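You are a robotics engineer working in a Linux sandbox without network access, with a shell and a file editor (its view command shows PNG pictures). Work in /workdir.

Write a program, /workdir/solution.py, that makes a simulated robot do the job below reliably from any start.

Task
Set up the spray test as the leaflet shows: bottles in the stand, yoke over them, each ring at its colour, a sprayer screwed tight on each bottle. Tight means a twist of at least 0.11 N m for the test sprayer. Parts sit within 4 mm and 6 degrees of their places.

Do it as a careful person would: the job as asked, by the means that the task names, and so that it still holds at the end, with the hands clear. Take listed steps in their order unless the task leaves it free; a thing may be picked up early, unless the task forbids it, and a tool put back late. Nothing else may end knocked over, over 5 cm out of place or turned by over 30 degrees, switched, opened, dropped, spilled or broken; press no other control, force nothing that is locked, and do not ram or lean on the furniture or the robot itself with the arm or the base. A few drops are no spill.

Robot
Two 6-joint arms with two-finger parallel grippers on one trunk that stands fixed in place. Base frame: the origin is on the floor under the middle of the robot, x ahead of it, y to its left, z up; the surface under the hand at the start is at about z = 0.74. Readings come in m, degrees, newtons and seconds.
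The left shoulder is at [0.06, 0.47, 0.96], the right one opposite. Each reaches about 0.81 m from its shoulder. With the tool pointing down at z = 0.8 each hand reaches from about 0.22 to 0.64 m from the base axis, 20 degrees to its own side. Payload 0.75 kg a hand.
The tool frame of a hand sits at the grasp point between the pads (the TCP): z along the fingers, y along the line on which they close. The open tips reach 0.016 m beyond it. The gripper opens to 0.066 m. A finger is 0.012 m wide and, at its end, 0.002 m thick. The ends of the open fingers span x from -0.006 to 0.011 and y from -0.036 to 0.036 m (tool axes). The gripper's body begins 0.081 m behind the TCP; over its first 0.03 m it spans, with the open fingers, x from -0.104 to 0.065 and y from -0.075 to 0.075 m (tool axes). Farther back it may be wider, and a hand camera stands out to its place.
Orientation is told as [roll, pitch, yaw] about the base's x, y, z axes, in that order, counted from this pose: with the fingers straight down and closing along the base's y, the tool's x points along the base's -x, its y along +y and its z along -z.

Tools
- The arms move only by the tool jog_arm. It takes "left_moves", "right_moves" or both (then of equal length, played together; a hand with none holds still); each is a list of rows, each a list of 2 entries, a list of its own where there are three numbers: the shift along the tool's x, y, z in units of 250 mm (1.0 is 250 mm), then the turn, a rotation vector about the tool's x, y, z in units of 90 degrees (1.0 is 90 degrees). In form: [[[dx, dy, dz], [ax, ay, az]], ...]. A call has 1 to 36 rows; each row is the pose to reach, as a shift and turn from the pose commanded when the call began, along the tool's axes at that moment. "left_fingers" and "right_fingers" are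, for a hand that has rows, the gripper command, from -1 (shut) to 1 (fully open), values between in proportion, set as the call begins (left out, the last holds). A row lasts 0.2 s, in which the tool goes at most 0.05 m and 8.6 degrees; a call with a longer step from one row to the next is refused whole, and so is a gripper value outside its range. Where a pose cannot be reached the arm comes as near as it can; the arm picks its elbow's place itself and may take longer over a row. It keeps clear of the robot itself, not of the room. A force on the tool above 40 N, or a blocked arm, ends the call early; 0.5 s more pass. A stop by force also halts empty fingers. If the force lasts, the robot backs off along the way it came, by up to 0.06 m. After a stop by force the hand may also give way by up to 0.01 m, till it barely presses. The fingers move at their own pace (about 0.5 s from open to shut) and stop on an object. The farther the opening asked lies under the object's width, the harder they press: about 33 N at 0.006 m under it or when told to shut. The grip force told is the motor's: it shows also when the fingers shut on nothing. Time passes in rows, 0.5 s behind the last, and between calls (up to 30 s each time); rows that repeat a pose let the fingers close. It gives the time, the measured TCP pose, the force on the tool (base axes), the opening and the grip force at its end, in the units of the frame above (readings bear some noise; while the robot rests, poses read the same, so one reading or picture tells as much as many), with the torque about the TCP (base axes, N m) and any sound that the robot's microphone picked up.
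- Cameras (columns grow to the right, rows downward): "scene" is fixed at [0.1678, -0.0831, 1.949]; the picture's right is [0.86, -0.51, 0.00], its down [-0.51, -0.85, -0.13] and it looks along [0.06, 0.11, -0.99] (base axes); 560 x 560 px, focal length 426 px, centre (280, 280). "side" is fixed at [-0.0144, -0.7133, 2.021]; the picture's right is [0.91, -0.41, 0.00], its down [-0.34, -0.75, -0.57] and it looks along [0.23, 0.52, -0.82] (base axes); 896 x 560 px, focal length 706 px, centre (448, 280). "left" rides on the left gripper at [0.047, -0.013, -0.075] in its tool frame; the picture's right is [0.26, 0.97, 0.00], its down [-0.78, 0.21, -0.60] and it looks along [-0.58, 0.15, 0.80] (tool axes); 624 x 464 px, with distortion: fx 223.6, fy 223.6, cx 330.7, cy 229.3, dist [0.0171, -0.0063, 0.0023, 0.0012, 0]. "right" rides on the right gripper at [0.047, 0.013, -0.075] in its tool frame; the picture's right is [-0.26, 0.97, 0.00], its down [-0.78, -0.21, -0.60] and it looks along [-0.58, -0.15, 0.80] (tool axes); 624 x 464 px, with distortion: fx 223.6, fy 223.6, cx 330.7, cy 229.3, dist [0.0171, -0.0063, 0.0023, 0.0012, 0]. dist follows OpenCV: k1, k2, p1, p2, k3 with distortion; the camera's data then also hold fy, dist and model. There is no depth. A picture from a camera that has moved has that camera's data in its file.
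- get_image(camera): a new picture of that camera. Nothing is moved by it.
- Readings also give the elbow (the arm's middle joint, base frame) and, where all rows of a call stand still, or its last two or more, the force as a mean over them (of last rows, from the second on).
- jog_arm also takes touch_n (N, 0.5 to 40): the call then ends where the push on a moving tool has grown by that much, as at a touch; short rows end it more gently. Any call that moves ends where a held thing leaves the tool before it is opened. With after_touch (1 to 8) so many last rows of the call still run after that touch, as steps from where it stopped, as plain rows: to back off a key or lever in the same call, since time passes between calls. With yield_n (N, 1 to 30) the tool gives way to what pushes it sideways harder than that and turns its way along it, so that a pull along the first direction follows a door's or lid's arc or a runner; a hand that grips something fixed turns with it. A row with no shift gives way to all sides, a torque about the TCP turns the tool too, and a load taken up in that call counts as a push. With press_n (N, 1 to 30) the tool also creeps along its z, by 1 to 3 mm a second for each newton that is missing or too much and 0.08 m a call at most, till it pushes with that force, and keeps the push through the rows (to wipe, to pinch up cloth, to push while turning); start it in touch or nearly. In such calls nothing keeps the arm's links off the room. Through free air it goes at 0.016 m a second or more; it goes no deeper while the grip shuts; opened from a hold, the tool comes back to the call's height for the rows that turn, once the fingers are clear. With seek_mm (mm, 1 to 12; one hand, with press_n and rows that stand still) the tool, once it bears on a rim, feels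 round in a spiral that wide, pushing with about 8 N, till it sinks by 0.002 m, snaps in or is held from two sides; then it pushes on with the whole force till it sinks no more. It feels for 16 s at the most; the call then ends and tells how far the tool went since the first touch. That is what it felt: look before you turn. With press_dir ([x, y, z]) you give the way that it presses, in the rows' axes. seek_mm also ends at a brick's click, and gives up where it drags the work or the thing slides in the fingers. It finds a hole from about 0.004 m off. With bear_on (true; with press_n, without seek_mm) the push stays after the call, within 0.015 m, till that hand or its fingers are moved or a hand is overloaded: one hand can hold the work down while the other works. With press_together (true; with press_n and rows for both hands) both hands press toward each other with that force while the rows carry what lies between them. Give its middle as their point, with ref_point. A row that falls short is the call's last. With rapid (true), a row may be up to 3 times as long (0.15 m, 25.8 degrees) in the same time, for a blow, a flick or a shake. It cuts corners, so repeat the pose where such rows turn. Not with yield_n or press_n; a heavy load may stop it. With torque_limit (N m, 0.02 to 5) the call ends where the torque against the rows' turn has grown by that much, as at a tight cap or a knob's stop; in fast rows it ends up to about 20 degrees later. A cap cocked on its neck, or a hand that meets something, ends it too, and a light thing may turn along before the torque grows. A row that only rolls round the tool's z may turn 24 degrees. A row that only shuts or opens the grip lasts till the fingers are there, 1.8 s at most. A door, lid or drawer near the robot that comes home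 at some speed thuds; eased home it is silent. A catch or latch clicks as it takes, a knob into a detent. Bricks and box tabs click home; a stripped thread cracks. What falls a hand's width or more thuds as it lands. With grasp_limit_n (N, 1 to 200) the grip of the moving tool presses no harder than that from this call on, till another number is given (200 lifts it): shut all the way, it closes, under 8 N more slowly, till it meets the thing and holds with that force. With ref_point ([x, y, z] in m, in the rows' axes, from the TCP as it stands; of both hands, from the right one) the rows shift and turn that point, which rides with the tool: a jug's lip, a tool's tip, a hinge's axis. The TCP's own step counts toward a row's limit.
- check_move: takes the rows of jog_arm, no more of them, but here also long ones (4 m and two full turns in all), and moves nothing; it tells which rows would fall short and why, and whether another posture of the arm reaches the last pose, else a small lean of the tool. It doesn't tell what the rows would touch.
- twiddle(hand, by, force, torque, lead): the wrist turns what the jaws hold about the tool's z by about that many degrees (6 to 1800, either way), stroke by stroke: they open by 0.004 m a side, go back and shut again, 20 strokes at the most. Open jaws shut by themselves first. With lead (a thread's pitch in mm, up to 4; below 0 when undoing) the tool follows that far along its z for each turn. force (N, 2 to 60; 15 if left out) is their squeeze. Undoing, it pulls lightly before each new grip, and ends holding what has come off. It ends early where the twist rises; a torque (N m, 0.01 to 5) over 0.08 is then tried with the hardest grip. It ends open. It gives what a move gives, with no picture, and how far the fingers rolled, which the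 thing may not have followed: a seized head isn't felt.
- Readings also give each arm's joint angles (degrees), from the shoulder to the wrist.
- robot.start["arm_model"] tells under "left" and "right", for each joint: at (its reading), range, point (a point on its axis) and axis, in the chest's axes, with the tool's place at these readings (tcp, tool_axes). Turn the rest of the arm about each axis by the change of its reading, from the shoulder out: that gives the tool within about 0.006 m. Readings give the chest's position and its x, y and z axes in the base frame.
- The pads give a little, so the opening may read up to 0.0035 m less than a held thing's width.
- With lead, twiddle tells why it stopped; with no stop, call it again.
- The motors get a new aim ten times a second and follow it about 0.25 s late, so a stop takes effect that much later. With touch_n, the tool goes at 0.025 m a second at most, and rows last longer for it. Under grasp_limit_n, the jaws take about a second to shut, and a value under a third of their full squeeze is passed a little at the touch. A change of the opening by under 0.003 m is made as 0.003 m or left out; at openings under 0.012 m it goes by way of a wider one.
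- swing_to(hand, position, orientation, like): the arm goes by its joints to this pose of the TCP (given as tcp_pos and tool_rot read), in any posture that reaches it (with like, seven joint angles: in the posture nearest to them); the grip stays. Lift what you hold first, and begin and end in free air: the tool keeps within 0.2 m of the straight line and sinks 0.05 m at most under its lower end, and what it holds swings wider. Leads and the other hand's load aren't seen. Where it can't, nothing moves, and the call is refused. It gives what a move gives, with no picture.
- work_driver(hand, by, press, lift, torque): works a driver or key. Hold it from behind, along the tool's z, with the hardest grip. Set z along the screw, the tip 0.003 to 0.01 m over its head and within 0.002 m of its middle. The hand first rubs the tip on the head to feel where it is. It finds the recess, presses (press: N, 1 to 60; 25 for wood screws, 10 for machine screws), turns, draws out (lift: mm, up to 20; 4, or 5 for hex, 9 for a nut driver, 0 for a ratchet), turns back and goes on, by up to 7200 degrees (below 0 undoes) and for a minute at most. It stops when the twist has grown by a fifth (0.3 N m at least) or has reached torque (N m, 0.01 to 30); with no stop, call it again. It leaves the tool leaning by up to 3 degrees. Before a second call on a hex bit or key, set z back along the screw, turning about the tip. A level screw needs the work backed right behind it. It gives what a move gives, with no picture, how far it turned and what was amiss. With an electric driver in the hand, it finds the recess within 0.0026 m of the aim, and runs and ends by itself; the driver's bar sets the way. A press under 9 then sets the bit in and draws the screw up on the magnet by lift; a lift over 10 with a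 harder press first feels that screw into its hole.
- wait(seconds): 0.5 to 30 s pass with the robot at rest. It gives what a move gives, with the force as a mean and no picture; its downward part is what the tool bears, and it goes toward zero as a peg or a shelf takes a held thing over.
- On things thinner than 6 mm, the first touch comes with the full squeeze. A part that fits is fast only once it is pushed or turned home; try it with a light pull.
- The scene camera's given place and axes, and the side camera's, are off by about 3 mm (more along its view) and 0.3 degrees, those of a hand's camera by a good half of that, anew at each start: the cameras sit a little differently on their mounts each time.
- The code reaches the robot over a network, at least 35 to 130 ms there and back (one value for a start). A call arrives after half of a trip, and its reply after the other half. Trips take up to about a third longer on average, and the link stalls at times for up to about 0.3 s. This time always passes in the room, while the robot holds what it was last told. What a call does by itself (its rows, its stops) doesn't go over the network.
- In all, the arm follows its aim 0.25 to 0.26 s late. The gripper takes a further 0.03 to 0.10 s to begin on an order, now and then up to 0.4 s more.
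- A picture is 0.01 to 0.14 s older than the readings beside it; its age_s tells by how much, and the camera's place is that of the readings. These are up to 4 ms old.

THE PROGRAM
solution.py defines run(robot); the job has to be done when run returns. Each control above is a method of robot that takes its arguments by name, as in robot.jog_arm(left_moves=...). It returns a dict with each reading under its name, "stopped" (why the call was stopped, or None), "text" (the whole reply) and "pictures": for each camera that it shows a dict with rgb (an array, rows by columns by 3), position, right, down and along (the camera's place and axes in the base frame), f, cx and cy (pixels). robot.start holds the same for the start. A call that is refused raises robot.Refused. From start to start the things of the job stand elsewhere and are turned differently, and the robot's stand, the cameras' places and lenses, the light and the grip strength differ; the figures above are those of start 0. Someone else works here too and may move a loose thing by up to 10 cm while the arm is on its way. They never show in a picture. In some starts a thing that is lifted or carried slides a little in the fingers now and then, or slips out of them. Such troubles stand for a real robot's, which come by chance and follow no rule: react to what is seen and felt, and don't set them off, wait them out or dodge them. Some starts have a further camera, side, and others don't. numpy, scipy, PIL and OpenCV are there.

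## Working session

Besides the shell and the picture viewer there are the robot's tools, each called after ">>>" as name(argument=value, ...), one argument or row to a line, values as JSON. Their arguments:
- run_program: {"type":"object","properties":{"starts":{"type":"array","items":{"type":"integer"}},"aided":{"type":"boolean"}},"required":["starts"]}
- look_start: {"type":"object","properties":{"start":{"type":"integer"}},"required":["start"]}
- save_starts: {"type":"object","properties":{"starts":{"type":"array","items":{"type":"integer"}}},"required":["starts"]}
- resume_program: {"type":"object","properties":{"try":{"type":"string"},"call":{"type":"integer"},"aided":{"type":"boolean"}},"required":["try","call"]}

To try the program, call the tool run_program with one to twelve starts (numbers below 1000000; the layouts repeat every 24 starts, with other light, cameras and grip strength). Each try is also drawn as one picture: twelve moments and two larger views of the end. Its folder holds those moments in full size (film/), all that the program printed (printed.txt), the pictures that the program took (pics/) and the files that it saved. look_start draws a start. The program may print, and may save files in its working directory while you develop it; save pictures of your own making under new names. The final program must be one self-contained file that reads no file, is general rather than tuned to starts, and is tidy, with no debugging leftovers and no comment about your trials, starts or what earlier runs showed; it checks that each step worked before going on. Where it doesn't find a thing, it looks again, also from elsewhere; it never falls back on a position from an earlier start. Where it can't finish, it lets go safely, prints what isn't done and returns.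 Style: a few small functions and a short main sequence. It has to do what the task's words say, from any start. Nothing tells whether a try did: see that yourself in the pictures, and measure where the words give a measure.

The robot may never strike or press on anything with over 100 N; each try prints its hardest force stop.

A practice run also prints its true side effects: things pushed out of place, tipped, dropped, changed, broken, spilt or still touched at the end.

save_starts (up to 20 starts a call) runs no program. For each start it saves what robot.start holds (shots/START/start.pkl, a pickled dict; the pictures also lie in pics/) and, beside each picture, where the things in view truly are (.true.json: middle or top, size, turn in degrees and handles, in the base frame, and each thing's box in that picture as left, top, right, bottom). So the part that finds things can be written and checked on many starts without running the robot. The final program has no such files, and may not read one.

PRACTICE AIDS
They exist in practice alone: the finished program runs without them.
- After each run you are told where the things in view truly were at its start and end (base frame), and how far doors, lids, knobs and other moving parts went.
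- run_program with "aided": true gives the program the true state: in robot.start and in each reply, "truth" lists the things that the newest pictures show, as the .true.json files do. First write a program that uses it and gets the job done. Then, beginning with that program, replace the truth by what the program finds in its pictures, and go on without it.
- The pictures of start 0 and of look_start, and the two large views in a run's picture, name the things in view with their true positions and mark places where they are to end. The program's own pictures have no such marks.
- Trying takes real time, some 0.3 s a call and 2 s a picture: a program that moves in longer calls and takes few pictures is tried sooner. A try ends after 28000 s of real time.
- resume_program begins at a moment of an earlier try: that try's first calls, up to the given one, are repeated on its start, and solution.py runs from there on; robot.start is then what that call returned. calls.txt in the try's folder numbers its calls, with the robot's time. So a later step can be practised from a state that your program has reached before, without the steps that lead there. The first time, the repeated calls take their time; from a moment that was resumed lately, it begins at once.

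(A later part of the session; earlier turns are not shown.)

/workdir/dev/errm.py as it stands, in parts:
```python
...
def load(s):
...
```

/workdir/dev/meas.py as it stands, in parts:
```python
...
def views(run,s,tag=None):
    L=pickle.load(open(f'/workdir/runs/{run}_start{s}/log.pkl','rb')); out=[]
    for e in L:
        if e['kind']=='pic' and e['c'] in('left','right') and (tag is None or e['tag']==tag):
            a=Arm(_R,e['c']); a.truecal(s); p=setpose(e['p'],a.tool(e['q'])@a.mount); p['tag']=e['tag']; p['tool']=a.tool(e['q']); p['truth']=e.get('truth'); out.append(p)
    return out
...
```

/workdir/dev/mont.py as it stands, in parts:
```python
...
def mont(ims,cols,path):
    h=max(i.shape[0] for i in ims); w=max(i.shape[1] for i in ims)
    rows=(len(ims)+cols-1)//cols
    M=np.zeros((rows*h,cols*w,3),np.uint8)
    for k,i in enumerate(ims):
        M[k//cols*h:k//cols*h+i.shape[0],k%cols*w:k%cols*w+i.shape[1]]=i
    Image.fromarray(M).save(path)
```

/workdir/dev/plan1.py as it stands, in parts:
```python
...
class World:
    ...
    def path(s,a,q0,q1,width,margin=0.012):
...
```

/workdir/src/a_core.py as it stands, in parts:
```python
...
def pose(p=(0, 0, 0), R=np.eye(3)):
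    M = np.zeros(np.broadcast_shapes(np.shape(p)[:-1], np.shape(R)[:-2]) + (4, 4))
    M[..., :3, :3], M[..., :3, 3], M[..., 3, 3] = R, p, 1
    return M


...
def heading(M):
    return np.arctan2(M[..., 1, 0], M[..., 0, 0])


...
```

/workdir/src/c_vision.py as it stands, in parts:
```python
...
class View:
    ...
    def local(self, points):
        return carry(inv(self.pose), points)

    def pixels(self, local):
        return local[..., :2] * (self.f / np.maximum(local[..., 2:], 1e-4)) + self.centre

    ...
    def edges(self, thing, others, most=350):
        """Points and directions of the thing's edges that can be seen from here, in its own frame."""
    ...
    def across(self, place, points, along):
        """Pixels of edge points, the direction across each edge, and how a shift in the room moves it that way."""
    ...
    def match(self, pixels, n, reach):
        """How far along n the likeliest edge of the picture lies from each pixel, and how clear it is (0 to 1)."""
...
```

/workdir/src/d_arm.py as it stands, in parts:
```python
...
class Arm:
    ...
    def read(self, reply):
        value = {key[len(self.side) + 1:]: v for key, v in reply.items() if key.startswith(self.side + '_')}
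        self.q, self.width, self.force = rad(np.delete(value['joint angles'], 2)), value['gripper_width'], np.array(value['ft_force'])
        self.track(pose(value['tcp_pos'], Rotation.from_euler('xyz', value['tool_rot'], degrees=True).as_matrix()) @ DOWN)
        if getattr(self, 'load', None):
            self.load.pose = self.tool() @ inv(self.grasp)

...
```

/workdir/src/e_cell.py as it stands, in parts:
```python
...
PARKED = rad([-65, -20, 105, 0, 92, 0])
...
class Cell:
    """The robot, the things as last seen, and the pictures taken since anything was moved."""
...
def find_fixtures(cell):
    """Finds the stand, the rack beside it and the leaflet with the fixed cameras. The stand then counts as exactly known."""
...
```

```bash
cd /workdir; cat src/d_arm.py src/e_cell.py
```

```text
from c_vision import *


# ---------------------------------------------------------------- arms

OPEN = 0.066
ARM_DOUBT = np.r_[rad([0.8, 0.8, 0.8, 2, 2, 2]), spread(8, 0.5), spread(1.8, 0.2)]


def hand_balls():
    """Balls (x, y, z, radius) that cover one finger, counted from its inner face, and those that cover the rest of the hand."""
    layers = ((14, -4, 9, 0, 3), (10, -5, 9, 0.3, 4.5), (5, -7, 10, 0.8, 7), (-2, -9, 11, 1.5, 10), (-12, -13, 14, 2.3, 15),
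              (-25, -18, 18, 3.4, 22), (-42, -25, 24, 5, 28), (-62, -32, 32, 6, 29))
    finger = [(x, y0 + r, z, r) for z, x0, x1, y0, y1 in layers for r in [(y1 - y0) / 2]
              for x in np.linspace(x0 + r, x1 - r, max(2, int((x1 - x0) / (1.6 * r))))]
    body = [(x, y, -93, 19) for y in np.linspace(-60, 60, 7) for x in (-14, 12)]
    body += [(x, side * y, z, r) for x, y, z, r in ((50, 13, -83, 15), (48, 8, -105, 20), (-80, 12, -118, 22), (-97, 12, -120, 22))
             for side in (1, -1)]
    body += [(-22, 0, -112, 24), (5, 0, -118, 26), (0, 0, -145, 28), (-55, 0, -122, 20)]
    return np.array(finger) / 1000, np.array(body) / 1000


FINGER_BALLS, BODY_BALLS = hand_balls()


def gripper_balls(width):
    finger = FINGER_BALLS + [0, width / 2, 0, 0]
    return np.concatenate([BODY_BALLS, finger, finger * [1, -1, 1, 1]])


class Arm:
    """One arm. Poses are true ones: errors holds what its joints, its base and its camera are off by."""

    def __init__(self, robot, side):
        self.robot, self.side = robot, side
        self.flip = np.diag([1.0, -1 if side == 'left' else 1, 1, 1])
        self.errors, self.bias = np.zeros(18), np.zeros((2, 6))
        self.read(robot.start)
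        self.mount = inv(self.nominal(self.q)) @ camera_pose(robot.start['pictures'][side])
        self.goal, self.aim, self.sure = self.q, self.nominal(self.q), False
        self.load = self.grasp = None

    def nominal(self, q):
        return self.flip @ chain(q)[6] @ self.flip

    def base(self, errors=None):
        return nudge(pose(), (self.errors if errors is None else errors)[6:12])

    def frames(self, q, errors=None):
        errors = self.errors if errors is None else errors
        return self.base(errors) @ self.flip @ chain(q + errors[:6]) @ self.flip

    def tool(self, q=None):
        return self.frames(self.q if q is None else q)[6]

    def camera(self, q, errors=None):
        return self.frames(q, errors)[6] @ nudge(self.mount, (self.errors if errors is None else errors)[12:])

    def solve(self, M):
        """Joint readings at which the tool has this pose; NaN where there are none."""
        q = posture(self.flip @ inv(self.base()) @ M @ self.flip) - self.errors[:6]
        return np.where(np.all((q > LIMITS[:, 0]) & (q < LIMITS[:, 1]), -1, keepdims=True), q, np.nan)

    def body(self):
        """The arm as things that hide others in a picture."""
        F = self.frames(self.q)
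        fingers = [Thing('finger', FINGER, F[6] @ np.diag([1.0, s, 1, 1]) @ shift(y=self.width / 2)) for s in (1, -1)]
        return fingers + [Thing('palm', PALM, F[6]), Thing('upper arm', LIMB, F[1] @ turn(1, CROOK)),
                          Thing('forearm', LIMB, F[2] @ turn(1, np.pi / 2))]

    def track(self, M):
        """Refines the joint readings, which are told coarsely, with the tool pose as read."""
        F, weights = chain(self.q), np.array([10, 10, 10, 1, 1, 1])
        axes = F[np.arange(6), :3, AXES]
        J = np.c_[np.cross(axes, F[6, :3, 3] - F[:6, :3, 3]), axes] * weights
        self.q = self.q + np.linalg.solve(J @ J.T + 0.5 * np.eye(6), J @ (gap(F[6], self.flip @ M @ self.flip) * weights))

    def read(self, reply):
        value = {key[len(self.side) + 1:]: v for key, v in reply.items() if key.startswith(self.side + '_')}
        self.q, self.width, self.force = rad(np.delete(value['joint angles'], 2)), value['gripper_width'], np.array(value['ft_force'])
        self.track(pose(value['tcp_pos'], Rotation.from_euler('xyz', value['tool_rot'], degrees=True).as_matrix()) @ DOWN)
        if getattr(self, 'load', None):
            self.load.pose = self.tool() @ inv(self.grasp)

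    def command(self, q, way=0.0):
        """What to ask of the joints so that they come to q while turning the given ways (-1 to 1)."""
        middle, half = friction_band(q)
        return q - middle + way * half - (self.bias[0] * (1 + way) + self.bias[1] * (1 - way)) / 2

    def anchor(self):
        """Commands the present pose outright, so that the shifts of later calls count from a known one."""
        q = self.command(np.clip(self.q, *LIMITS.T))
        M = self.nominal(q)
        try:
            self.read(self.robot.swing_to(hand=self.side, position=M[:3, 3].tolist(), like=np.insert(deg(q), 2, 0).tolist(),
                                          orientation=Rotation.from_matrix((M @ DOWN)[:3, :3]).as_euler('xyz', degrees=True).tolist()))
            self.aim, self.sure, self.goal = M, True, self.q
        except self.robot.Refused:
            pass

    def send(self, commands, **options):
        poses, last = [], self.aim
        for M in self.nominal(np.array(commands)):
            step = gap(last, M)
            n = int(max(norm(step[:3]) / 0.048, norm(step[3:]) / rad(8.4))) + 1
            poses, last = poses + [nudge(last, step * k / n) for k in range(1, n + 1)], M
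        for i in range(0, len(poses), 36):
            rows = gap(pose(), inv(self.aim) @ poses[i:i + 36]).reshape(-1, 2, 3) / [[0.25], [np.pi / 2]]
            reply = self.robot.jog_arm(**{self.side + '_moves': rows.tolist()}, **options)
            self.read(reply)
            self.aim = poses[i:i + 36][-1]
            if reply['stopped'] or 'out of reach' in reply['text']:
                self.aim, self.goal, self.sure = self.nominal(self.command(self.q)), self.q, False
                raise Setback(f'the {self.side} arm was stopped: {reply["stopped"] or "out of reach"}')

    def pace(self, path, speed):
        """Joint angles along a path, one set for each row, slowing down toward its end."""
        path = np.array([self.goal, *path])
        q = np.concatenate([np.linspace(a, b, 12, endpoint=False) for a, b in zip(path, path[1:])] + [path[-1:]])
        M = self.nominal(q)
        steps = gap(M[:-1], M[1:])
        s = np.r_[0, np.cumsum(np.maximum(norm(steps[:, :3], axis=1), norm(steps[:, 3:], axis=1) * 0.3) + 1e-9)]
        ways = unit(np.diff(path, axis=0))
        marks, step = [s[-1]], 0.0012
        while marks[-1] > step:
            marks.append(marks[-1] - step)
            step = min(step * 1.7, speed)
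        corners = s[12:-1:12][(ways[1:] * ways[:-1]).sum(1) < 0.9]
        return np.transpose([np.interp(np.union1d(marks, corners), s, column) for column in q.T])

    def follow(self, path, speed=0.04, learn=0.6):
        """Goes along a path of joint angles, making up for sag and friction."""
        commands, last, way = [], self.q, np.zeros(6)
        for q in self.pace(path, speed):
            way, last = np.clip(way + (q - last) / rad(0.08), -1, 1), q
            commands.append(self.command(q, way))
        self.goal = last
        self.send(commands + [commands[-1], self.command(last)])
        miss = np.clip(self.q - last, -rad(0.5), rad(0.5))
        self.bias += learn * miss * np.maximum([way, -way], 0)

    def line(self, target, speed=0.015, learn=0.6):
        """Moves the tool straight to a pose."""
        start = self.tool(self.goal)
        step = gap(start, target)
        n = int(max(norm(step[:3]) / 0.012, norm(step[3:]) / 0.08)) + 1
        path = self.solve(nudge(start, step * np.linspace(0, 1, n + 1)[1:, None]))
        if np.isnan(path).any():
            raise Setback(f'the {self.side} arm cannot go straight there')
        self.follow(path, speed, learn)

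    def miss(self):
        """Shift and turn that the tool is off its goal."""
        return gap(self.tool(self.goal), self.tool())

    def grip(self, width):
        self.send([self.command(self.goal)] * 3, **{self.side + '_fingers': float(np.clip(2 * width / OPEN - 1, -1, 1))})


# ---------------------------------------------------------------- keeping clear

class Room:
    """Distances from an arm to the things on the table, the table itself, the robot and its other arm."""

    def __init__(self, arm, clouds, other):
        self.arm, self.cloud = arm, np.concatenate(clouds)
        self.tree = cKDTree(self.cloud, balanced_tree=False, compact_nodes=False)
        self.top = self.cloud[:, 2].max()
        self.other = cKDTree(np.concatenate([thing.points() for thing in other.body()]))

    def distance(self, points):
        """From points to the things and the table; all that is beyond 0.08 m counts as that."""
        distance = np.minimum(points[..., 2] - TABLE, 0.08)
        low = (points[..., 2] < self.top + 0.08) & (distance > 0)
        distance[low] = np.minimum(distance[low], self.tree.query(points[low], distance_upper_bound=0.08)[0])
        return distance

    def clearance(self, q, balls):
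        """For each set of joint angles, the least room around the forearm and the balls that ride with the tool."""
        F = self.arm.frames(q)
        elbow, wrist = F[2, :, None, :3, 3], F[4, :, None, :3, 3]
        hand = carry(F[6], balls[:, :3])
        centres = np.concatenate([hand, elbow + (wrist - elbow) * np.linspace(0.2, 1.06, 7)[:, None]], 1)
        radii = np.r_[balls[:, 3], [0.047] * 7]
        x, y, z = np.moveaxis(carry(self.arm.flip @ inv(self.arm.base()), centres), -1, 0)
        platform = np.hypot((x - 0.177).clip(0), (z - 0.83).clip(0)) - 0.006
        trunk = np.hypot((np.hypot(x - SHOULDER[0], y - SHOULDER[1]) - 0.09).clip(0), (z - 1.02).clip(0))
        room = (np.minimum(np.minimum(platform, trunk), self.distance(centres)) - radii).min(1)
        for a, b, radius in ((elbow, wrist, 0.03), (F[1, :, None, :3, 3], elbow, 0.05)):
            t = (((hand - a) * (b - a)).sum(2, keepdims=True) / 0.09).clip(0, 1)
            room = np.minimum(room, (norm(hand - a - t * (b - a), axis=2) - balls[:, 3] - radius).min(1) + 0.012)
        return np.minimum(room, self.other.query(centres[:, ::4], distance_upper_bound=0.2)[0].min(1) - 0.09)

    def route(self, target, balls, margin=0.018):
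        """Joint angles to pass through on a short, clear way to the target; None where there is none."""
        arm, ends = self.arm, np.array([self.arm.goal, target])
        weights = np.array([0.5, 0.5, 0.4, 0.2, 0.2, 0.12])
        near = self.clearance(ends, balls) - 0.002

        def free(a, b):
            q = np.linspace(a, b, int(np.abs((b - a) * weights).sum() / 0.012) + 2)
            allowed = (near + 0.15 * norm((q[:, None] - ends) * weights, axis=2)).min(1).clip(None, margin)
            return np.all(self.clearance(q, balls) > allowed)

        if free(*ends):
            return [target]
        up, back = grid([0, 0.03, 0.07, 0.12, 0.2], [0, 0.04, 0.1])
        raised = np.concatenate([arm.solve(shift(z=up) @ M @ shift(z=-back))[1:] for M in arm.tool(ends)])
        between = ends[0] + (ends[1] - ends[0]) * rng.random((90, 1))
        between += rng.normal(0, 1, (90, 6)) * np.linspace(0.05, 0.6, 90)[:, None] - np.outer(rng.random(90), [0, 0.6, 0, 0, 0, 0])
        nodes = np.concatenate([raised[~np.isnan(raised[:, 0])], np.clip(between, *LIMITS.T)])
        nodes = np.concatenate([ends, nodes[self.clearance(nodes, balls) > min(margin, near.min() + 0.004)]])
        costs, checked = norm((nodes[:, None] - nodes) * weights, axis=2) + 0.02, set()
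        for _ in range(400):
            path, before = [1], dijkstra(costs, indices=0, return_predecessors=True)[1]
            if before[1] < 0:
                return None
            while path[0]:
                path.insert(0, before[path[0]])
            for edge in zip(path, path[1:]):
                if edge not in checked and not free(*nodes[list(edge)]):
                    costs[edge] = costs[edge[::-1]] = np.inf
                    break
                checked.add(edge)
            else:
                return nodes[path[1:]]
from d_arm import *


# ---------------------------------------------------------------- what is known of the table

PARKED = rad([-65, -20, 105, 0, 92, 0])
SIGHT = turn(0, rad(-25))  # brings the middle of a hand camera's free field onto its axis


class Cell:
    """The robot, the things as last seen, and the pictures taken since anything was moved."""

    def __init__(self, robot):
        self.robot = robot
        self.arms = [Arm(robot, 'left'), Arm(robot, 'right')]
        self.fixed = {name: camera_pose(p) for name, p in robot.start['pictures'].items() if name not in ('left', 'right')}
        self.tints, self.views, self.fixtures, self.parts = {}, [], [], []
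        self.stand = self.leaflet = None
        x, y = grid(np.arange(0.18, 0.9, 0.015), np.arange(-0.7, 0.7, 0.015))
        self.unseen = [np.c_[x, y, np.where(x < 0.56, 0.925, 1.01)]]

    def things(self, but=()):
        return [thing for thing in self.fixtures + self.parts if thing not in but and thing.pose is not None]

    def room(self, arm, but=()):
        clouds = [thing.points() for thing in self.things([arm.load, *but])]
        return Room(arm, clouds + self.unseen, self.arms[arm is self.arms[0]])

    def picture(self, camera):
        """A new view from a fixed camera, given by its name, or from an arm's."""
        name = getattr(camera, 'side', camera)
        picture = self.robot.get_image(camera=name)['pictures'][name]
        if name != camera:
            camera.track(camera_pose(picture) @ inv(camera.mount))
        screens = [Thing('platform', PLATFORM, pose())] + [thing for arm in self.arms for thing in arm.body()]
        view = View(picture, self.fixed[name] if name == camera else camera.camera(camera.q), screens, self.tints.get(name))
        view.camera, view.q = camera, getattr(camera, 'q', None)
        self.views = self.views[-27:] + [view]
        return view

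    def go(self, arm, q):
        """Takes an arm to these joint angles by a clear way; the other one makes room first."""
        other = self.arms[arm is self.arms[0]]
        if np.abs(other.goal - PARKED).max() > 0.1 and np.abs(q - PARKED).max() > 0.1:
            self.go(other, PARKED)
        if not arm.sure:
            arm.anchor()
        path = self.room(arm).route(q, carried_balls(arm))
        if path is None:
            raise Setback(f'no clear way for the {arm.side} arm')
        arm.follow(path, 0.028 if arm.load else 0.042)

    def overview(self):
        """Parks both arms and takes a picture with each fixed camera."""
        for arm in self.arms:
            if np.abs(arm.goal - PARKED).max() > 0.1:
                self.go(arm, PARKED)
        return [self.picture(name) for name in self.fixed]


def carried_balls(arm):
    balls = gripper_balls(arm.width)
    if arm.load is None:
        return balls
    points = arm.load.shape.points
    points = points[np.unique(np.floor(points / 0.012) @ [1, 1e3, 1e6], return_index=True)[1]]
    return np.r_[balls, np.c_[carry(inv(arm.grasp), points), np.full(len(points), 0.004)]]


def viewpoints(cell, arm, target, near, far, steep=(35, 88), n=1500):
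    """Joint angles at which the arm's camera sees the target from between near and far, and the camera's places."""
    azimuth, roll = rng.uniform(-np.pi, np.pi, (2, n))
    cameras = (pose(target) @ turn(2, azimuth) @ turn(1, np.pi / 2 + rad(rng.uniform(*steep, n)))
               @ shift(z=-rng.uniform(near, far, n)) @ turn(2, roll) @ SIGHT)
    q = arm.solve(cameras @ inv(arm.mount))
    keep = np.flatnonzero(~np.isnan(q[:, 0]) & (np.abs(q[:, 3]) < 2) & (q[:, 4] < 1.9) & (q[:, 2] > 0.6))[:250]
    keep = keep[cell.room(arm).clearance(q[keep], gripper_balls(OPEN)) > 0.025] if len(keep) else keep
    return q[keep], cameras[keep, :3, 3]


def travel(a, b):
    return norm((a - b) * [1, 1, 0.8, 0.5, 0.5, 0.4], axis=-1)


def tour(cell, arm, stops):
    """Takes a picture at each of these joint angles, the nearest first."""
    views, stops = [], list(stops)
    while stops:
        try:
            cell.go(arm, stops.pop(np.argmin(travel(np.array(stops), arm.goal))))
            views.append(cell.picture(arm))
        except Setback:
            pass
    return views


def find_fixtures(cell):
    """Finds the stand, the rack beside it and the leaflet with the fixed cameras. The stand then counts as exactly known."""
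    views = cell.overview()
    x, y, yaw = grid(np.arange(0.25, 0.7, 0.02), np.arange(-0.35, 0.35, 0.02), rad([-15, 0, 15]))
    cell.stand, share = Search(STAND, views, []).best(shift(x, y, TABLE) @ turn(2, yaw), spread((10, 10, 0), (0, 0, 6)), STANDING)
    if share < 0.35:
        raise Setback('the stand is not to be seen')
    rack = Thing('rack', RACK, cell.stand.pose @ shift(0.03, -0.305))
    for name, view in zip(cell.fixed, views):
        seen = Thing('stand', STAND, cell.stand.pose)
        Fit(seen, [view], [rack], spread((8, 8, 2), (0.1, 0.1, 0.3)))
        view.pose = cell.fixed[name] = cell.stand.pose @ inv(seen.pose) @ view.pose
        cell.tints[name] = view.table
    cell.fixtures = [cell.stand, rack]
    x, y, yaw = grid(np.arange(0.15, 0.45, 0.03), np.arange(-0.3, 0.3, 0.03), rad([-20, -10, 0, 10, 20]))
    cell.leaflet, share = Search(LEAFLET, views, cell.fixtures).best(
        cell.stand.pose @ shift(x, y) @ turn(2, yaw), spread((15, 15, 0), (0, 0, 5)), STANDING)
    if share > 0.35:
        cell.fixtures.append(cell.leaflet)
        cell.unseen[0][:, 2] = 0.925


def stand_sighting(cell, view, rough):
    """The stand's pose in the camera's frame and a square root of what that view tells of it."""
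    seen, others = Thing('stand', STAND, cell.stand.pose), cell.things([cell.stand])
    if rough:
        turns = np.c_[np.zeros((600, 3)), rng.normal(0, rad(3), (600, 3))]
        poses = nudge(view.pose, turns) @ inv(view.pose) @ seen.pose
        seen = Search(STAND, [view], []).best(poses, spread(3, 1), spread(12, 3), 1)[0]
    fit = Fit(seen, [view], others, spread(8, 2), reaches=(4, 3, 2, 1.5, 1, 1) if rough else (2, 1.5, 1, 1))
    values, vectors = np.linalg.eigh(fit.information)
    return inv(view.pose) @ seen.pose, (vectors * np.sqrt(values.clip(0))).T * (fit.share > 0.45), fit.share


def adjust(cell, arm, views, rough):
    """Sets the arm's errors so that all its views show the stand in one place. Gives the number of views that agree."""
    sightings, roots, shares = (np.array(a) for a in zip(*(stand_sighting(cell, view, rough) for view in views)))
    q = np.array([view.q for view in views])

    def misses(errors):
        return np.einsum('kij,kj->ki', roots, gap(cell.stand.pose, arm.camera(q, errors) @ sightings))

    for scale in (300, 30, 10, 4, 3, 3):
        miss = misses(arm.errors)
        weights = 1 / np.sqrt(1 + (miss ** 2).sum(1, keepdims=True) / scale ** 2)
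        J = np.array([((misses(arm.errors + step * 1e-3) - miss) * weights).ravel() * 1e3 for step in np.diag(ARM_DOUBT)])
        arm.errors = arm.errors - ARM_DOUBT * np.linalg.solve(J @ J.T + np.eye(18), J @ (miss * weights).ravel() + arm.errors / ARM_DOUBT)
    for view in views:
        view.pose = arm.camera(view.q)
        view.screens[1:] = view.screens[1:]
    note(arm.side, 'shares', shares, 'misses', norm(misses(arm.errors), axis=1))
    return np.sum((shares > 0.45) & (norm(misses(arm.errors), axis=1) < 5))


def calibrate(cell, arm):
    """Looks at the stand from many postures and learns where the hand truly is."""
    views = []
    for count in (9, 5, 5):
        q, _ = viewpoints(cell, arm, carry(cell.stand.pose, [0, 0, 0.034]), 0.22, 0.36, n=5000)
        stops = [view.q for view in views] or [q[0]]
        while len(stops) < len(views) + count:
            stops.append(q[travel(q[:, None], np.array(stops)).min(1).argmax()])
        views += tour(cell, arm, stops[len(views):])
        cell.tints[arm.side] = np.median([view.table for view in views], 0)
        for view in views:
            view.table = cell.tints[arm.side]
        adjust(cell, arm, views, True)
        if adjust(cell, arm, views, False) >= 7:
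            return
    raise Setback(f'the {arm.side} camera does not find the stand')
```

```bash
cd /workdir; cat dev/rec.py dev/truth.py dev/mont.py dev/viz.py; cat solution.py | head -60; ls runs tmp | head -150; cat shots/9/pics/000_scene.true.json | head -60
```

```text
import sys,pickle,time,os; sys.path[:0]=['/workdir/src','/workdir/dev']
import numpy as np, builtins
np.set_printoptions(precision=2,suppress=True,linewidth=190)
builtins.note=lambda *a:print(*a,flush=True)
class Rec:
    """records all calls (pictures kept on disk) """
    def __init__(s,robot): s.r=robot; s.start=robot.start; s.Refused=robot.Refused; s.f=open('calls.pkl','wb'); s.n=0; s.last=robot.start; s.put('start',{},robot.start)
    def put(s,name,kw,r): pickle.dump((name,kw,dict(r)),s.f); s.f.flush()
    def __getattr__(s,name):
        def call(**kw):
            r=getattr(s.r,name)(**kw); s.n+=1; s.put(name,kw,r); s.last=r; return r
        return call
def calls(path):
    with open(path+'/calls.pkl','rb') as f:
        while True:
            try: yield pickle.load(f)
            except EOFError: return
import json,glob
def things(s):
    out={}
    for f in glob.glob(f'/workdir/shots/{s}/pics/*.true.json'):
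        for t in json.load(open(f))['things']:
            out[(t['name'],tuple(t['centre']))]=t
    return list(out.values())
import sys,pickle,numpy as np,cv2
from PIL import Image
def mont(ims,cols,path):
    h=max(i.shape[0] for i in ims); w=max(i.shape[1] for i in ims)
    rows=(len(ims)+cols-1)//cols
    M=np.zeros((rows*h,cols*w,3),np.uint8)
    for k,i in enumerate(ims):
        M[k//cols*h:k//cols*h+i.shape[0],k%cols*w:k%cols*w+i.shape[1]]=i
    Image.fromarray(M).save(path)
import sys,pickle; sys.path[:0]=['/workdir/src','/workdir/dev']
from c_vision import *
from mont import mont
np.set_printoptions(precision=2,suppress=True,linewidth=170)
def fingers(tool,width): return [Thing('finger',FINGER,tool@shift(y=s*width/2)@np.diag([1,s,1,1.])) for s in(1,-1)]
def old_views(run,s,tag=None):
    import meas
    out=[]
    L=[e for e in pickle.load(open(f'/workdir/runs/{run}_start{s}/log.pkl','rb')) if e['kind']=='pic' and e['c'] in('left','right') and (tag is None or e['tag']==tag)]
    for p,e in zip(meas.views(run,s,tag),L):
        v=View(p); v.screens=fingers(p['tool'],e['r'][e['c']+'_gripper_width']); v.tag=p['tag']; v.tool=p['tool']; v.truth=p['truth']; out.append(v)
    return out
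def overlay(v,things,others=(),zoom=3,crop=None,size=400):
    P=[]
    for t in things:
        e=v.edges(t,[o for o in [*things,*others] if o is not t],2000)
        if len(e[0]):
            px,n,_=v.across(t.pose,*e); m,c=v.match(px,n,1); P+=[(p,(c_>.2)&(abs(m_)<.9)) for p,m_,c_ in zip(px,m,c)]
    if crop is None and P:
        A=np.array([p for p,_ in P]); c=(A.min(0)+A.max(0))/2; h=(A.max(0)-A.min(0)).max()/2+8; zoom=size/(2*h); o=c-h; sz=(size,size)
    else: o=np.zeros(2); zoom=zoom if crop else 1; sz=tuple(int(x*zoom) for x in v.size)
    im=cv2.warpAffine(v.rgb,np.array([[zoom,0,-o[0]*zoom],[0,zoom,-o[1]*zoom]]),sz,flags=cv2.INTER_CUBIC)
    for p,ok in P: cv2.circle(im,tuple(((p-o)*zoom*16).astype(int)),14,(0,255,0) if ok else (255,0,0),-1,cv2.LINE_AA,4)
    return im
def cal_views(s):
    D=pickle.load(open(f'/workdir/tmp/cal{s}.pkl','rb')); C=pickle.load(open('/workdir/tmp/calonly.pkl','rb'))[s]; out=[]
    for h,p,P in D['views']:
        v=View(p,P); v.tool=P@inv(C[h]['cam']); v.screens=fingers(v.tool,.066); v.h=h; out.append(v)
    return out
import sys; sys.path.insert(0,'/workdir/dev')
from exp1 import *
def run(robot):
    robot.start=robot.wait(seconds=.5)
    e=Exp(robot); L,R=e.L,e.R; e.after_yoke()
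    def tr(tag=''):
        p=L.pic(tag='watch'); print(tag,[(t['centre'],t['yaw'],t['tilt']) for t in LOG[-1]['truth'] if ('sprayer' in t['name'] or 'bottle' in t['name']) and norm(np.array(t['centre'][:2])-POCK['yellow'][:2])<.02],[l for l in R.reply['text'].split('\n')[19:] if 'chest' not in l and 'allow' not in l])
    try:
        L.swing(L.solve(hand_pose((0.3,0.5,1.1)))); R.swing(R.solve(hand_pose((0.3,-0.4,1.1))))
        W=e.world(); cand=[]
        for roll in np.arange(0,6.3,.2):
            q=L.solve(look_pose(L,POCK['yellow']+[0,0,.865],unit(np.array([.5,-1,-.25])),.24,roll),HOME)
            if q is not None and W.clear(L,[q],.066)[0]>.01: cand.append(q)
        W.go(L,min(cand,key=lambda q:np.abs(q-HOME).sum()))
        G=hand_pose((0,0,.050),np.pi); a0=rad(180); g=pose(POCK['yellow']+[0,0,.856])@turn(2,a0)
        e.pick(R,'sprayer',G,.05,.115)
        R.jmove(shift(z=.115)@g@G); R.settle(n=2,hold=2,relax=1)
        for z in (.09,.03,.012,.004):
            R.line(shift(z=z)@g@G,hold=2,step=.008); e.rep(R,'z %.3f'%z)
        tr('held')
        R.grip(.05); tr('released')
        R.line(shift(z=.05)@g@G); R.grip(0); tr('left alone')
        def crank(a,z=0): return hand_pose(POCK['yellow']+[.038*np.cos(a),.038*np.sin(a),.856+.040+z],rad(58),rad(25))@shift(z=-.014)
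        a=a0-rad(35); R.jmove(crank(a,.04)); R.line(crank(a))
        for k in range(7):
            R.follow([R.solve(crank(a+rad(5)*i)) for i in range(1,4)],hold=2,learn=0); a+=rad(15)
            t=np.array([np.sin(a),-np.cos(a),0]); print('back a %.0f lag %.1f F %.1f'%(deg(a),R.err()[:3]@t,R.force@t),end=' '); tr()
        R.line(crank(a-rad(10))); R.line(crank(a-rad(10),.04)); tr('after back'); a0=a+rad(25)
        a=a0+rad(35); R.jmove(crank(a,.04)); R.line(crank(a))
        for k in range(45):
            n=6 if k<7 else 1
            R.follow([R.solve(crank(a-rad(10)*i)) for i in range(1,n+1)],hold=2,learn=0); a-=rad(10)*n
            t=np.array([np.sin(a),-np.cos(a),0]); print('a %.0f turned %.0f lag %.1f F %.1f'%(deg(a),deg(a0-a),-R.err()[:3]@t,-R.force@t),end=' '); tr()
            if -R.err()[:3]@t>7: break
        R.line(crank(a+rad(25))); R.line(crank(a+rad(25),.05)); tr('end')
    finally: save()
runs:
003_start6
004_start6
005_start0
005_start1
005_start10
005_start11
005_start2
005_start3
005_start4
005_start5
005_start6
005_start7
005_start8
005_start9
006_start33
006_start57
006_start81
006_start9
007_start10
008_start9
010_start33
010_start57
010_start81
010_start9
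011_start57
012_start9
013_start9
014_start9
015_start9
016_start9
017_start9
018_start9
019_start9
020_start9

tmp:
a.png
b.png
cal33.pkl
cal57.pkl
cal81.pkl
cal9.pkl
calonly.pkl
ids.pkl
sc0.png
sc1.png
side0.png
{"time_s": 0.0, "things": [{"name": "neck yoke", "centre": [0.445, 0.327, 0.76], "size": [0.224, 0.164, 0.04], "yaw": -96.0, "tilt": 0, "foot_top_z": [0.74, 0.78], "box": [267, 112, 338, 209]}, {"name": "square test bottle", "centre": [0.355, 0.538, 0.797], "size": [0.044, 0.044, 0.114], "yaw": -4.0, "tilt": 0, "foot_top_z": [0.74, 0.854], "box": [205, 69, 229, 103]}, {"name": "blue lane ring", "centre": [0.262, -0.277, 0.745], "size": [0.037, 0.037, 0.01], "yaw": -71.0, "tilt": 0, "foot_top_z": [0.74, 0.75], "box": [325, 425, 344, 445]}, {"name": "square test bottle", "centre": [0.257, 0.374, 0.797], "size": [0.044, 0.044, 0.114], "yaw": 176.0, "tilt": 0, "foot_top_z": [0.74, 0.854], "box": [192, 149, 218, 182]}, {"name": "red lane ring", "centre": [0.256, -0.108, 0.745], "size": [0.037, 0.037, 0.01], "yaw": -117.0, "tilt": 0, "foot_top_z": [0.74, 0.75], "box": [286, 349, 304, 368]}, {"name": "square test bottle", "centre": [0.298, 0.303, 0.797], "size": [0.044, 0.044, 0.114], "yaw": -94.0, "tilt": 0, "foot_top_z": [0.74, 0.854], "box": [221, 159, 246, 199]}, {"name": "green lane ring", "centre": [0.313, -0.422, 0.745], "size": [0.037, 0.037, 0.01], "yaw": -84.0, "tilt": 0, "foot_top_z": [0.74, 0.75], "box": [383, 485, 403, 506]}, {"name": "square test bottle", "centre": [0.261, 0.228, 0.797], "size": [0.044, 0.044, 0.114], "yaw": 180.0, "tilt": 0, "foot_top_z": [0.74, 0.854], "box": [218, 195, 245, 234]}, {"name": "yellow lane ring", "centre": [0.335, -0.247, 0.745], "size": [0.037, 0.037, 0.01], "yaw": -62.0, "tilt": 0, "foot_top_z": [0.74, 0.75], "box": [351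, 395, 364, 414]}, {"name": "test sprayer", "centre": [0.413, -0.138, 0.765], "size": [0.032, 0.076, 0.16], "yaw": -161.0, "tilt": 98, "foot_top_z": [0.736, 0.793], "box": [330, 333, 364, 372]}, {"name": "test sprayer", "centre": [0.512, -0.255, 0.754], "size": [0.032, 0.076, 0.16], "yaw": 0.0, "tilt": 83, "foot_top_z": [0.728, 0.78], "box": [422, 348, 469, 390]}, {"name": "test sprayer", "centre": [0.413, -0.303, 0.837], "size": [0.032, 0.076, 0.16], "yaw": -90.0, "tilt": 0, "foot_top_z": [0.757, 0.917], "box": [404, 388, 451, 419]}, {"name": "test sprayer", "centre": [0.43, -0.395, 0.771], "size": [0.032, 0.076, 0.16], "yaw": 11.0, "tilt": 103, "foot_top_z": [0.735, 0.806], "box": [410, 422, 487, 476]}]}
```

View /workdir/start0/pics/000_side.png

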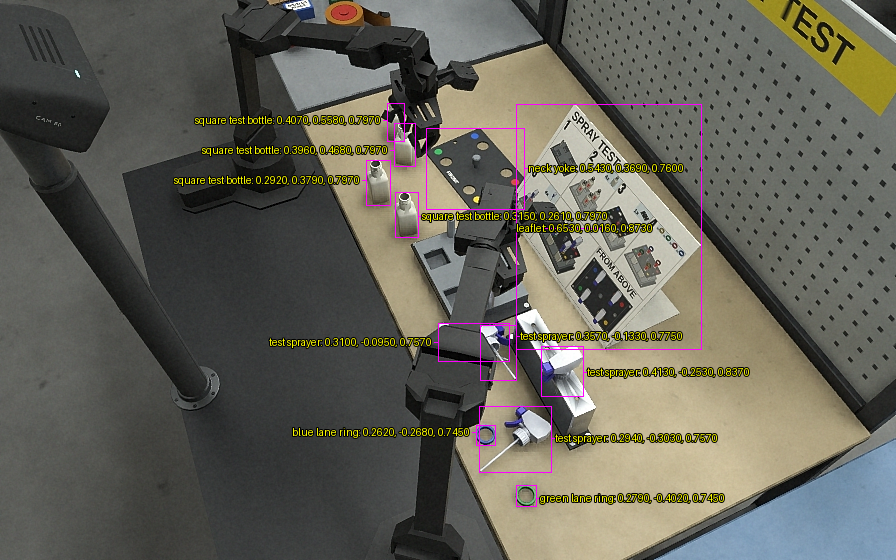

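View /workdir/start0/pics/000_scene.png

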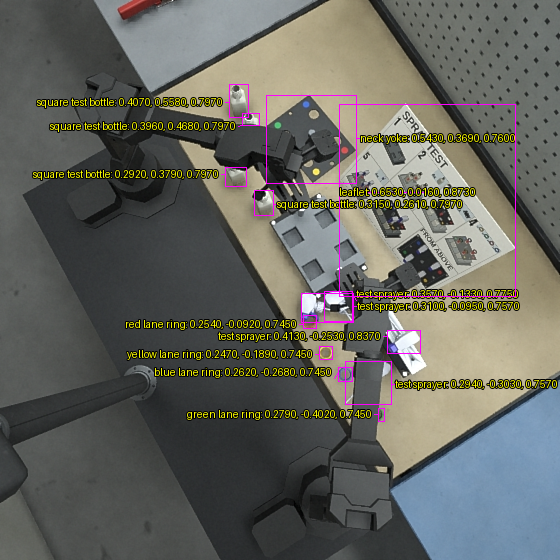

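```bash
cd /workdir; cat > dev/viz.py <<'EOF'
import sys,pickle; sys.path[:0]=['/workdir/src','/workdir/dev']
from c_vision import *
from mont import mont
np.set_printoptions(precision=2,suppress=True,linewidth=170)
def overlay(v,things,others=(),crop=None,size=400,zoom=1,centre=None,half=None):
    P=[]
    for t in things:
        e=v.edges(t,[o for o in [*things,*others] if o is not t],2000)
        if len(e[0]):
            px,n,_=v.across(t.pose,*e); m,c=v.match(px,n,1); P+=[(p,(c_>.2)&(abs(m_)<.9)) for p,m_,c_ in zip(px,m,c)]
    if centre is not None:
        l=v.local(np.array([centre])); c=v.pixels(l)[0]; h=half*v.f/max(l[0,2],.05); zoom=size/(2*h); o=c-h; sz=(size,size)
    elif crop is None and P:
        A=np.array([p for p,_ in P]); c=(A.min(0)+A.max(0))/2; h=(A.max(0)-A.min(0)).max()/2+8; zoom=size/(2*h); o=c-h; sz=(size,size)
    else: o=np.zeros(2); sz=tuple(int(x*zoom) for x in v.size)
    im=cv2.warpAffine(v.rgb,np.array([[zoom,0,-o[0]*zoom],[0,zoom,-o[1]*zoom]],float),sz,flags=cv2.INTER_CUBIC)
    for p,ok in P: cv2.circle(im,tuple(((p-o)*zoom*16).astype(int).tolist()),12 if zoom>1.5 else 6,(0,255,0) if ok else (255,0,0),-1,cv2.LINE_AA,4)
    return im
def label(im,text):
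    cv2.putText(im,str(text),(3,14),0,.45,(0,0,0),3); cv2.putText(im,str(text),(3,14),0,.45,(255,255,0),1); return im
EOF
cat > tmp/t1.py <<'EOF'
import sys,pickle; sys.path[:0]=['/workdir/src','/workdir/dev']
from viz import *
L=pickle.load(open('/workdir/runs/005_start3/log.pkl','rb'))
for e in L[:6]: print(type(e), e.keys() if hasattr(e,'keys') else len(e))
e=L[1]; print({k:v for k,v in e.items() if 'joint' in k})
EOF
python3 tmp/t1.py; ls runs/005_start3; cat runs/005_start3/calls.txt | head
```

```text
<class 'dict'> dict_keys(['stopped', 'text', 'clock', 'left_tcp_pos', 'left_tool_rot', 'left_ft_force', 'left_ft_torque', 'left_gripper_width', 'left_gripper_force', 'left_joint angles', 'left_elbow', 'right_tcp_pos', 'right_tool_rot', 'right_ft_force', 'right_ft_torque', 'right_gripper_width', 'right_gripper_force', 'right_joint angles', 'right_elbow', "left joints allow a turn about the tool's z of", "right joints allow a turn about the tool's z of", 'chest position', 'chest axes', 'truth', 'pictures'])
<class 'dict'> dict_keys(['stopped', 'text', 'clock', 'left_tcp_pos', 'left_tool_rot', 'left_ft_force', 'left_ft_torque', 'left_gripper_width', 'left_gripper_force', 'left_joint angles', 'left_elbow', 'right_tcp_pos', 'right_tool_rot', 'right_ft_force', 'right_ft_torque', 'right_gripper_width', 'right_gripper_force', 'right_joint angles', 'right_elbow', "left joints allow a turn about the tool's z of", "right joints allow a turn about the tool's z of", 'chest position', 'chest axes', 'truth', 'pictures'])
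<class 'dict'> dict_keys(['stopped', 'text', 'taken', 'truth', 'pictures'])
<class 'dict'> dict_keys(['stopped', 'text', 'taken', 'truth', 'pictures'])
{'left_joint angles': [-71.1, -17.2, 0.0, 101.0, 1.1, 97.4, -11.6], 'right_joint angles': [-71.9, -16.8, 0.0, 100.9, 1.0, 97.0, -12.2], "left joints allow a turn about the tool's z of": [160.0, -180.0], "right joints allow a turn about the tool's z of": [180.0, -160.0]}
calls.txt
film
film.png
log.pkl
pics
printed.txt
solution.py
1 2.6 s jog_arm
2 5.0 s jog_arm
3 5.1 s get_image
4 5.2 s get_image
```

```bash
cd /workdir; cat > dev/fake.py <<'EOF'
import sys,pickle,time; sys.path[:0]=['/workdir/src','/workdir/dev']
import rec
from viz import *
class Still:
    """robot that only answers get_image from stored pictures"""
    Refused=RuntimeError
    def __init__(s,start,pics): s.start=start; s.pics=pics
    def get_image(s,camera): return {'pictures':{camera:s.pics[camera]}}
EOF
cat > tmp/t1.py <<'EOF'
import sys; sys.path[:0]=['/workdir/src','/workdir/dev']
from fake import *
import e_cell
from e_cell import *
ims=[]
for s in range(12):
  for side in (0,1):
    L=pickle.load(open(f'/workdir/runs/005_start{s}/log.pkl','rb'))
    st=pickle.load(open(f'/workdir/shots/{s}/start.pkl','rb'))
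    pics={}
    for e in L[2:4]: pics.update(e['pictures'])
    if side and 'side' not in pics: continue
    c=Cell(Still(st,pics))
    if not side: c.fixed.pop('side',None)
    for a in c.arms: a.read(L[1]); a.goal=PARKED
    t=time.time()
    try:
        find_fixtures(c)
        print(s,side,'%.1fs'%(time.time()-t),c.stand.pose[:3,3]*1000,'%.1f'%deg(heading(c.stand.pose)),c.leaflet.pose[:3,3]*1000,'%.1f'%deg(heading(c.leaflet.pose)),len(c.fixtures),[ (np.array(t['centre']),t['yaw']+90) for t in L[2]['truth'] if t['name']=='leaflet'])
    except Setback as e: print(s,side,e)
    if not side: ims.append(label(overlay(c.views[0],c.fixtures,size=330),s))
mont(ims,4,'tmp/a.png')
EOF
python3 tmp/t1.py
```

```text
0 0 0.2s [393.41  77.87 739.99] 0.5 [656.34  15.58 740.14] 3.2 3 []
0 1 0.3s [390.33  78.88 740.06] 0.1 [654.06  16.6  740.13] 2.9 3 []
1 0 0.2s [388.15 -11.31 739.99] -0.3 [696.16 -18.77 739.92] 2.2 3 []
1 1 the stand is not to be seen
2 0 0.1s [343.34  32.44 739.98] 0.0 [666.74  11.27 739.89] -7.5 3 []
2 1 0.3s [341.84  31.52 740.03] -0.1 [665.42   9.73 740.32] -7.5 3 []
3 0 0.2s [393.28 -24.99 740.01] -0.1 [700.83  44.02 739.95] -3.6 3 []
3 1 0.3s [390.67 -23.36 740.24] 0.5 [701.6  109.88 740.41] -3.4 3 []
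4 0 0.2s [442.2  80.7 740. ] 0.3 [762.06 153.57 740.25] -8.1 3 []
4 1 0.3s [440.74  80.14 740.1 ] 0.4 [759.55 149.99 740.17] -8.0 3 []
5 0 0.1s [ 494.31 -116.64  739.99] 0.1 [ 820.8  -103.93  739.89] 18.5 3 []
5 1 0.3s [ 494.31 -116.63  739.99] 0.2 [ 817.57 -105.58  739.7 ] 18.4 3 []
6 0 0.2s [390.84 -22.19 740.  ] 0.2 [713.06 -40.72 740.07] -6.7 3 []
6 1 0.3s [390.99 -22.08 740.03] 0.2 [713.5  -39.61 740.36] -6.7 3 []
7 0 0.2s [438.7   33.22 740.  ] -0.2 [716.33  32.47 740.04] -0.1 3 []
7 1 0.3s [438.69  33.2  739.99] -0.2 [716.3   32.72 740.14] -0.1 3 []
8 0 0.1s [388.52 -29.41 740.01] 0.1 [704.77  -1.77 740.  ] 18.4 3 []
8 1 0.3s [389.38 -20.92 739.86] 0.1 [697.72  39.   740.21] 10.8 3 []
9 0 0.2s [390.65  26.84 740.  ] -0.0 [670.05 124.74 739.94] 4.8 3 []
9 1 0.3s [391.75  27.84 739.59] -0.1 [687.9  146.19 739.43] -2.4 3 []
10 0 0.1s [393.7   82.74 740.01] -0.4 [674.31  80.73 740.04] -0.4 3 []
10 1 0.3s [389.17  80.93 739.94] -0.1 [669.69  80.14 740.12] -0.2 3 []
11 0 0.1s [386.08 129.4  740.  ] -0.1 [610.97  72.15 740.09] -8.0 3 []
11 1 0.3s [378.64 124.21 739.99] -6.5 [609.85  71.27 740.17] -8.0 3 []
```

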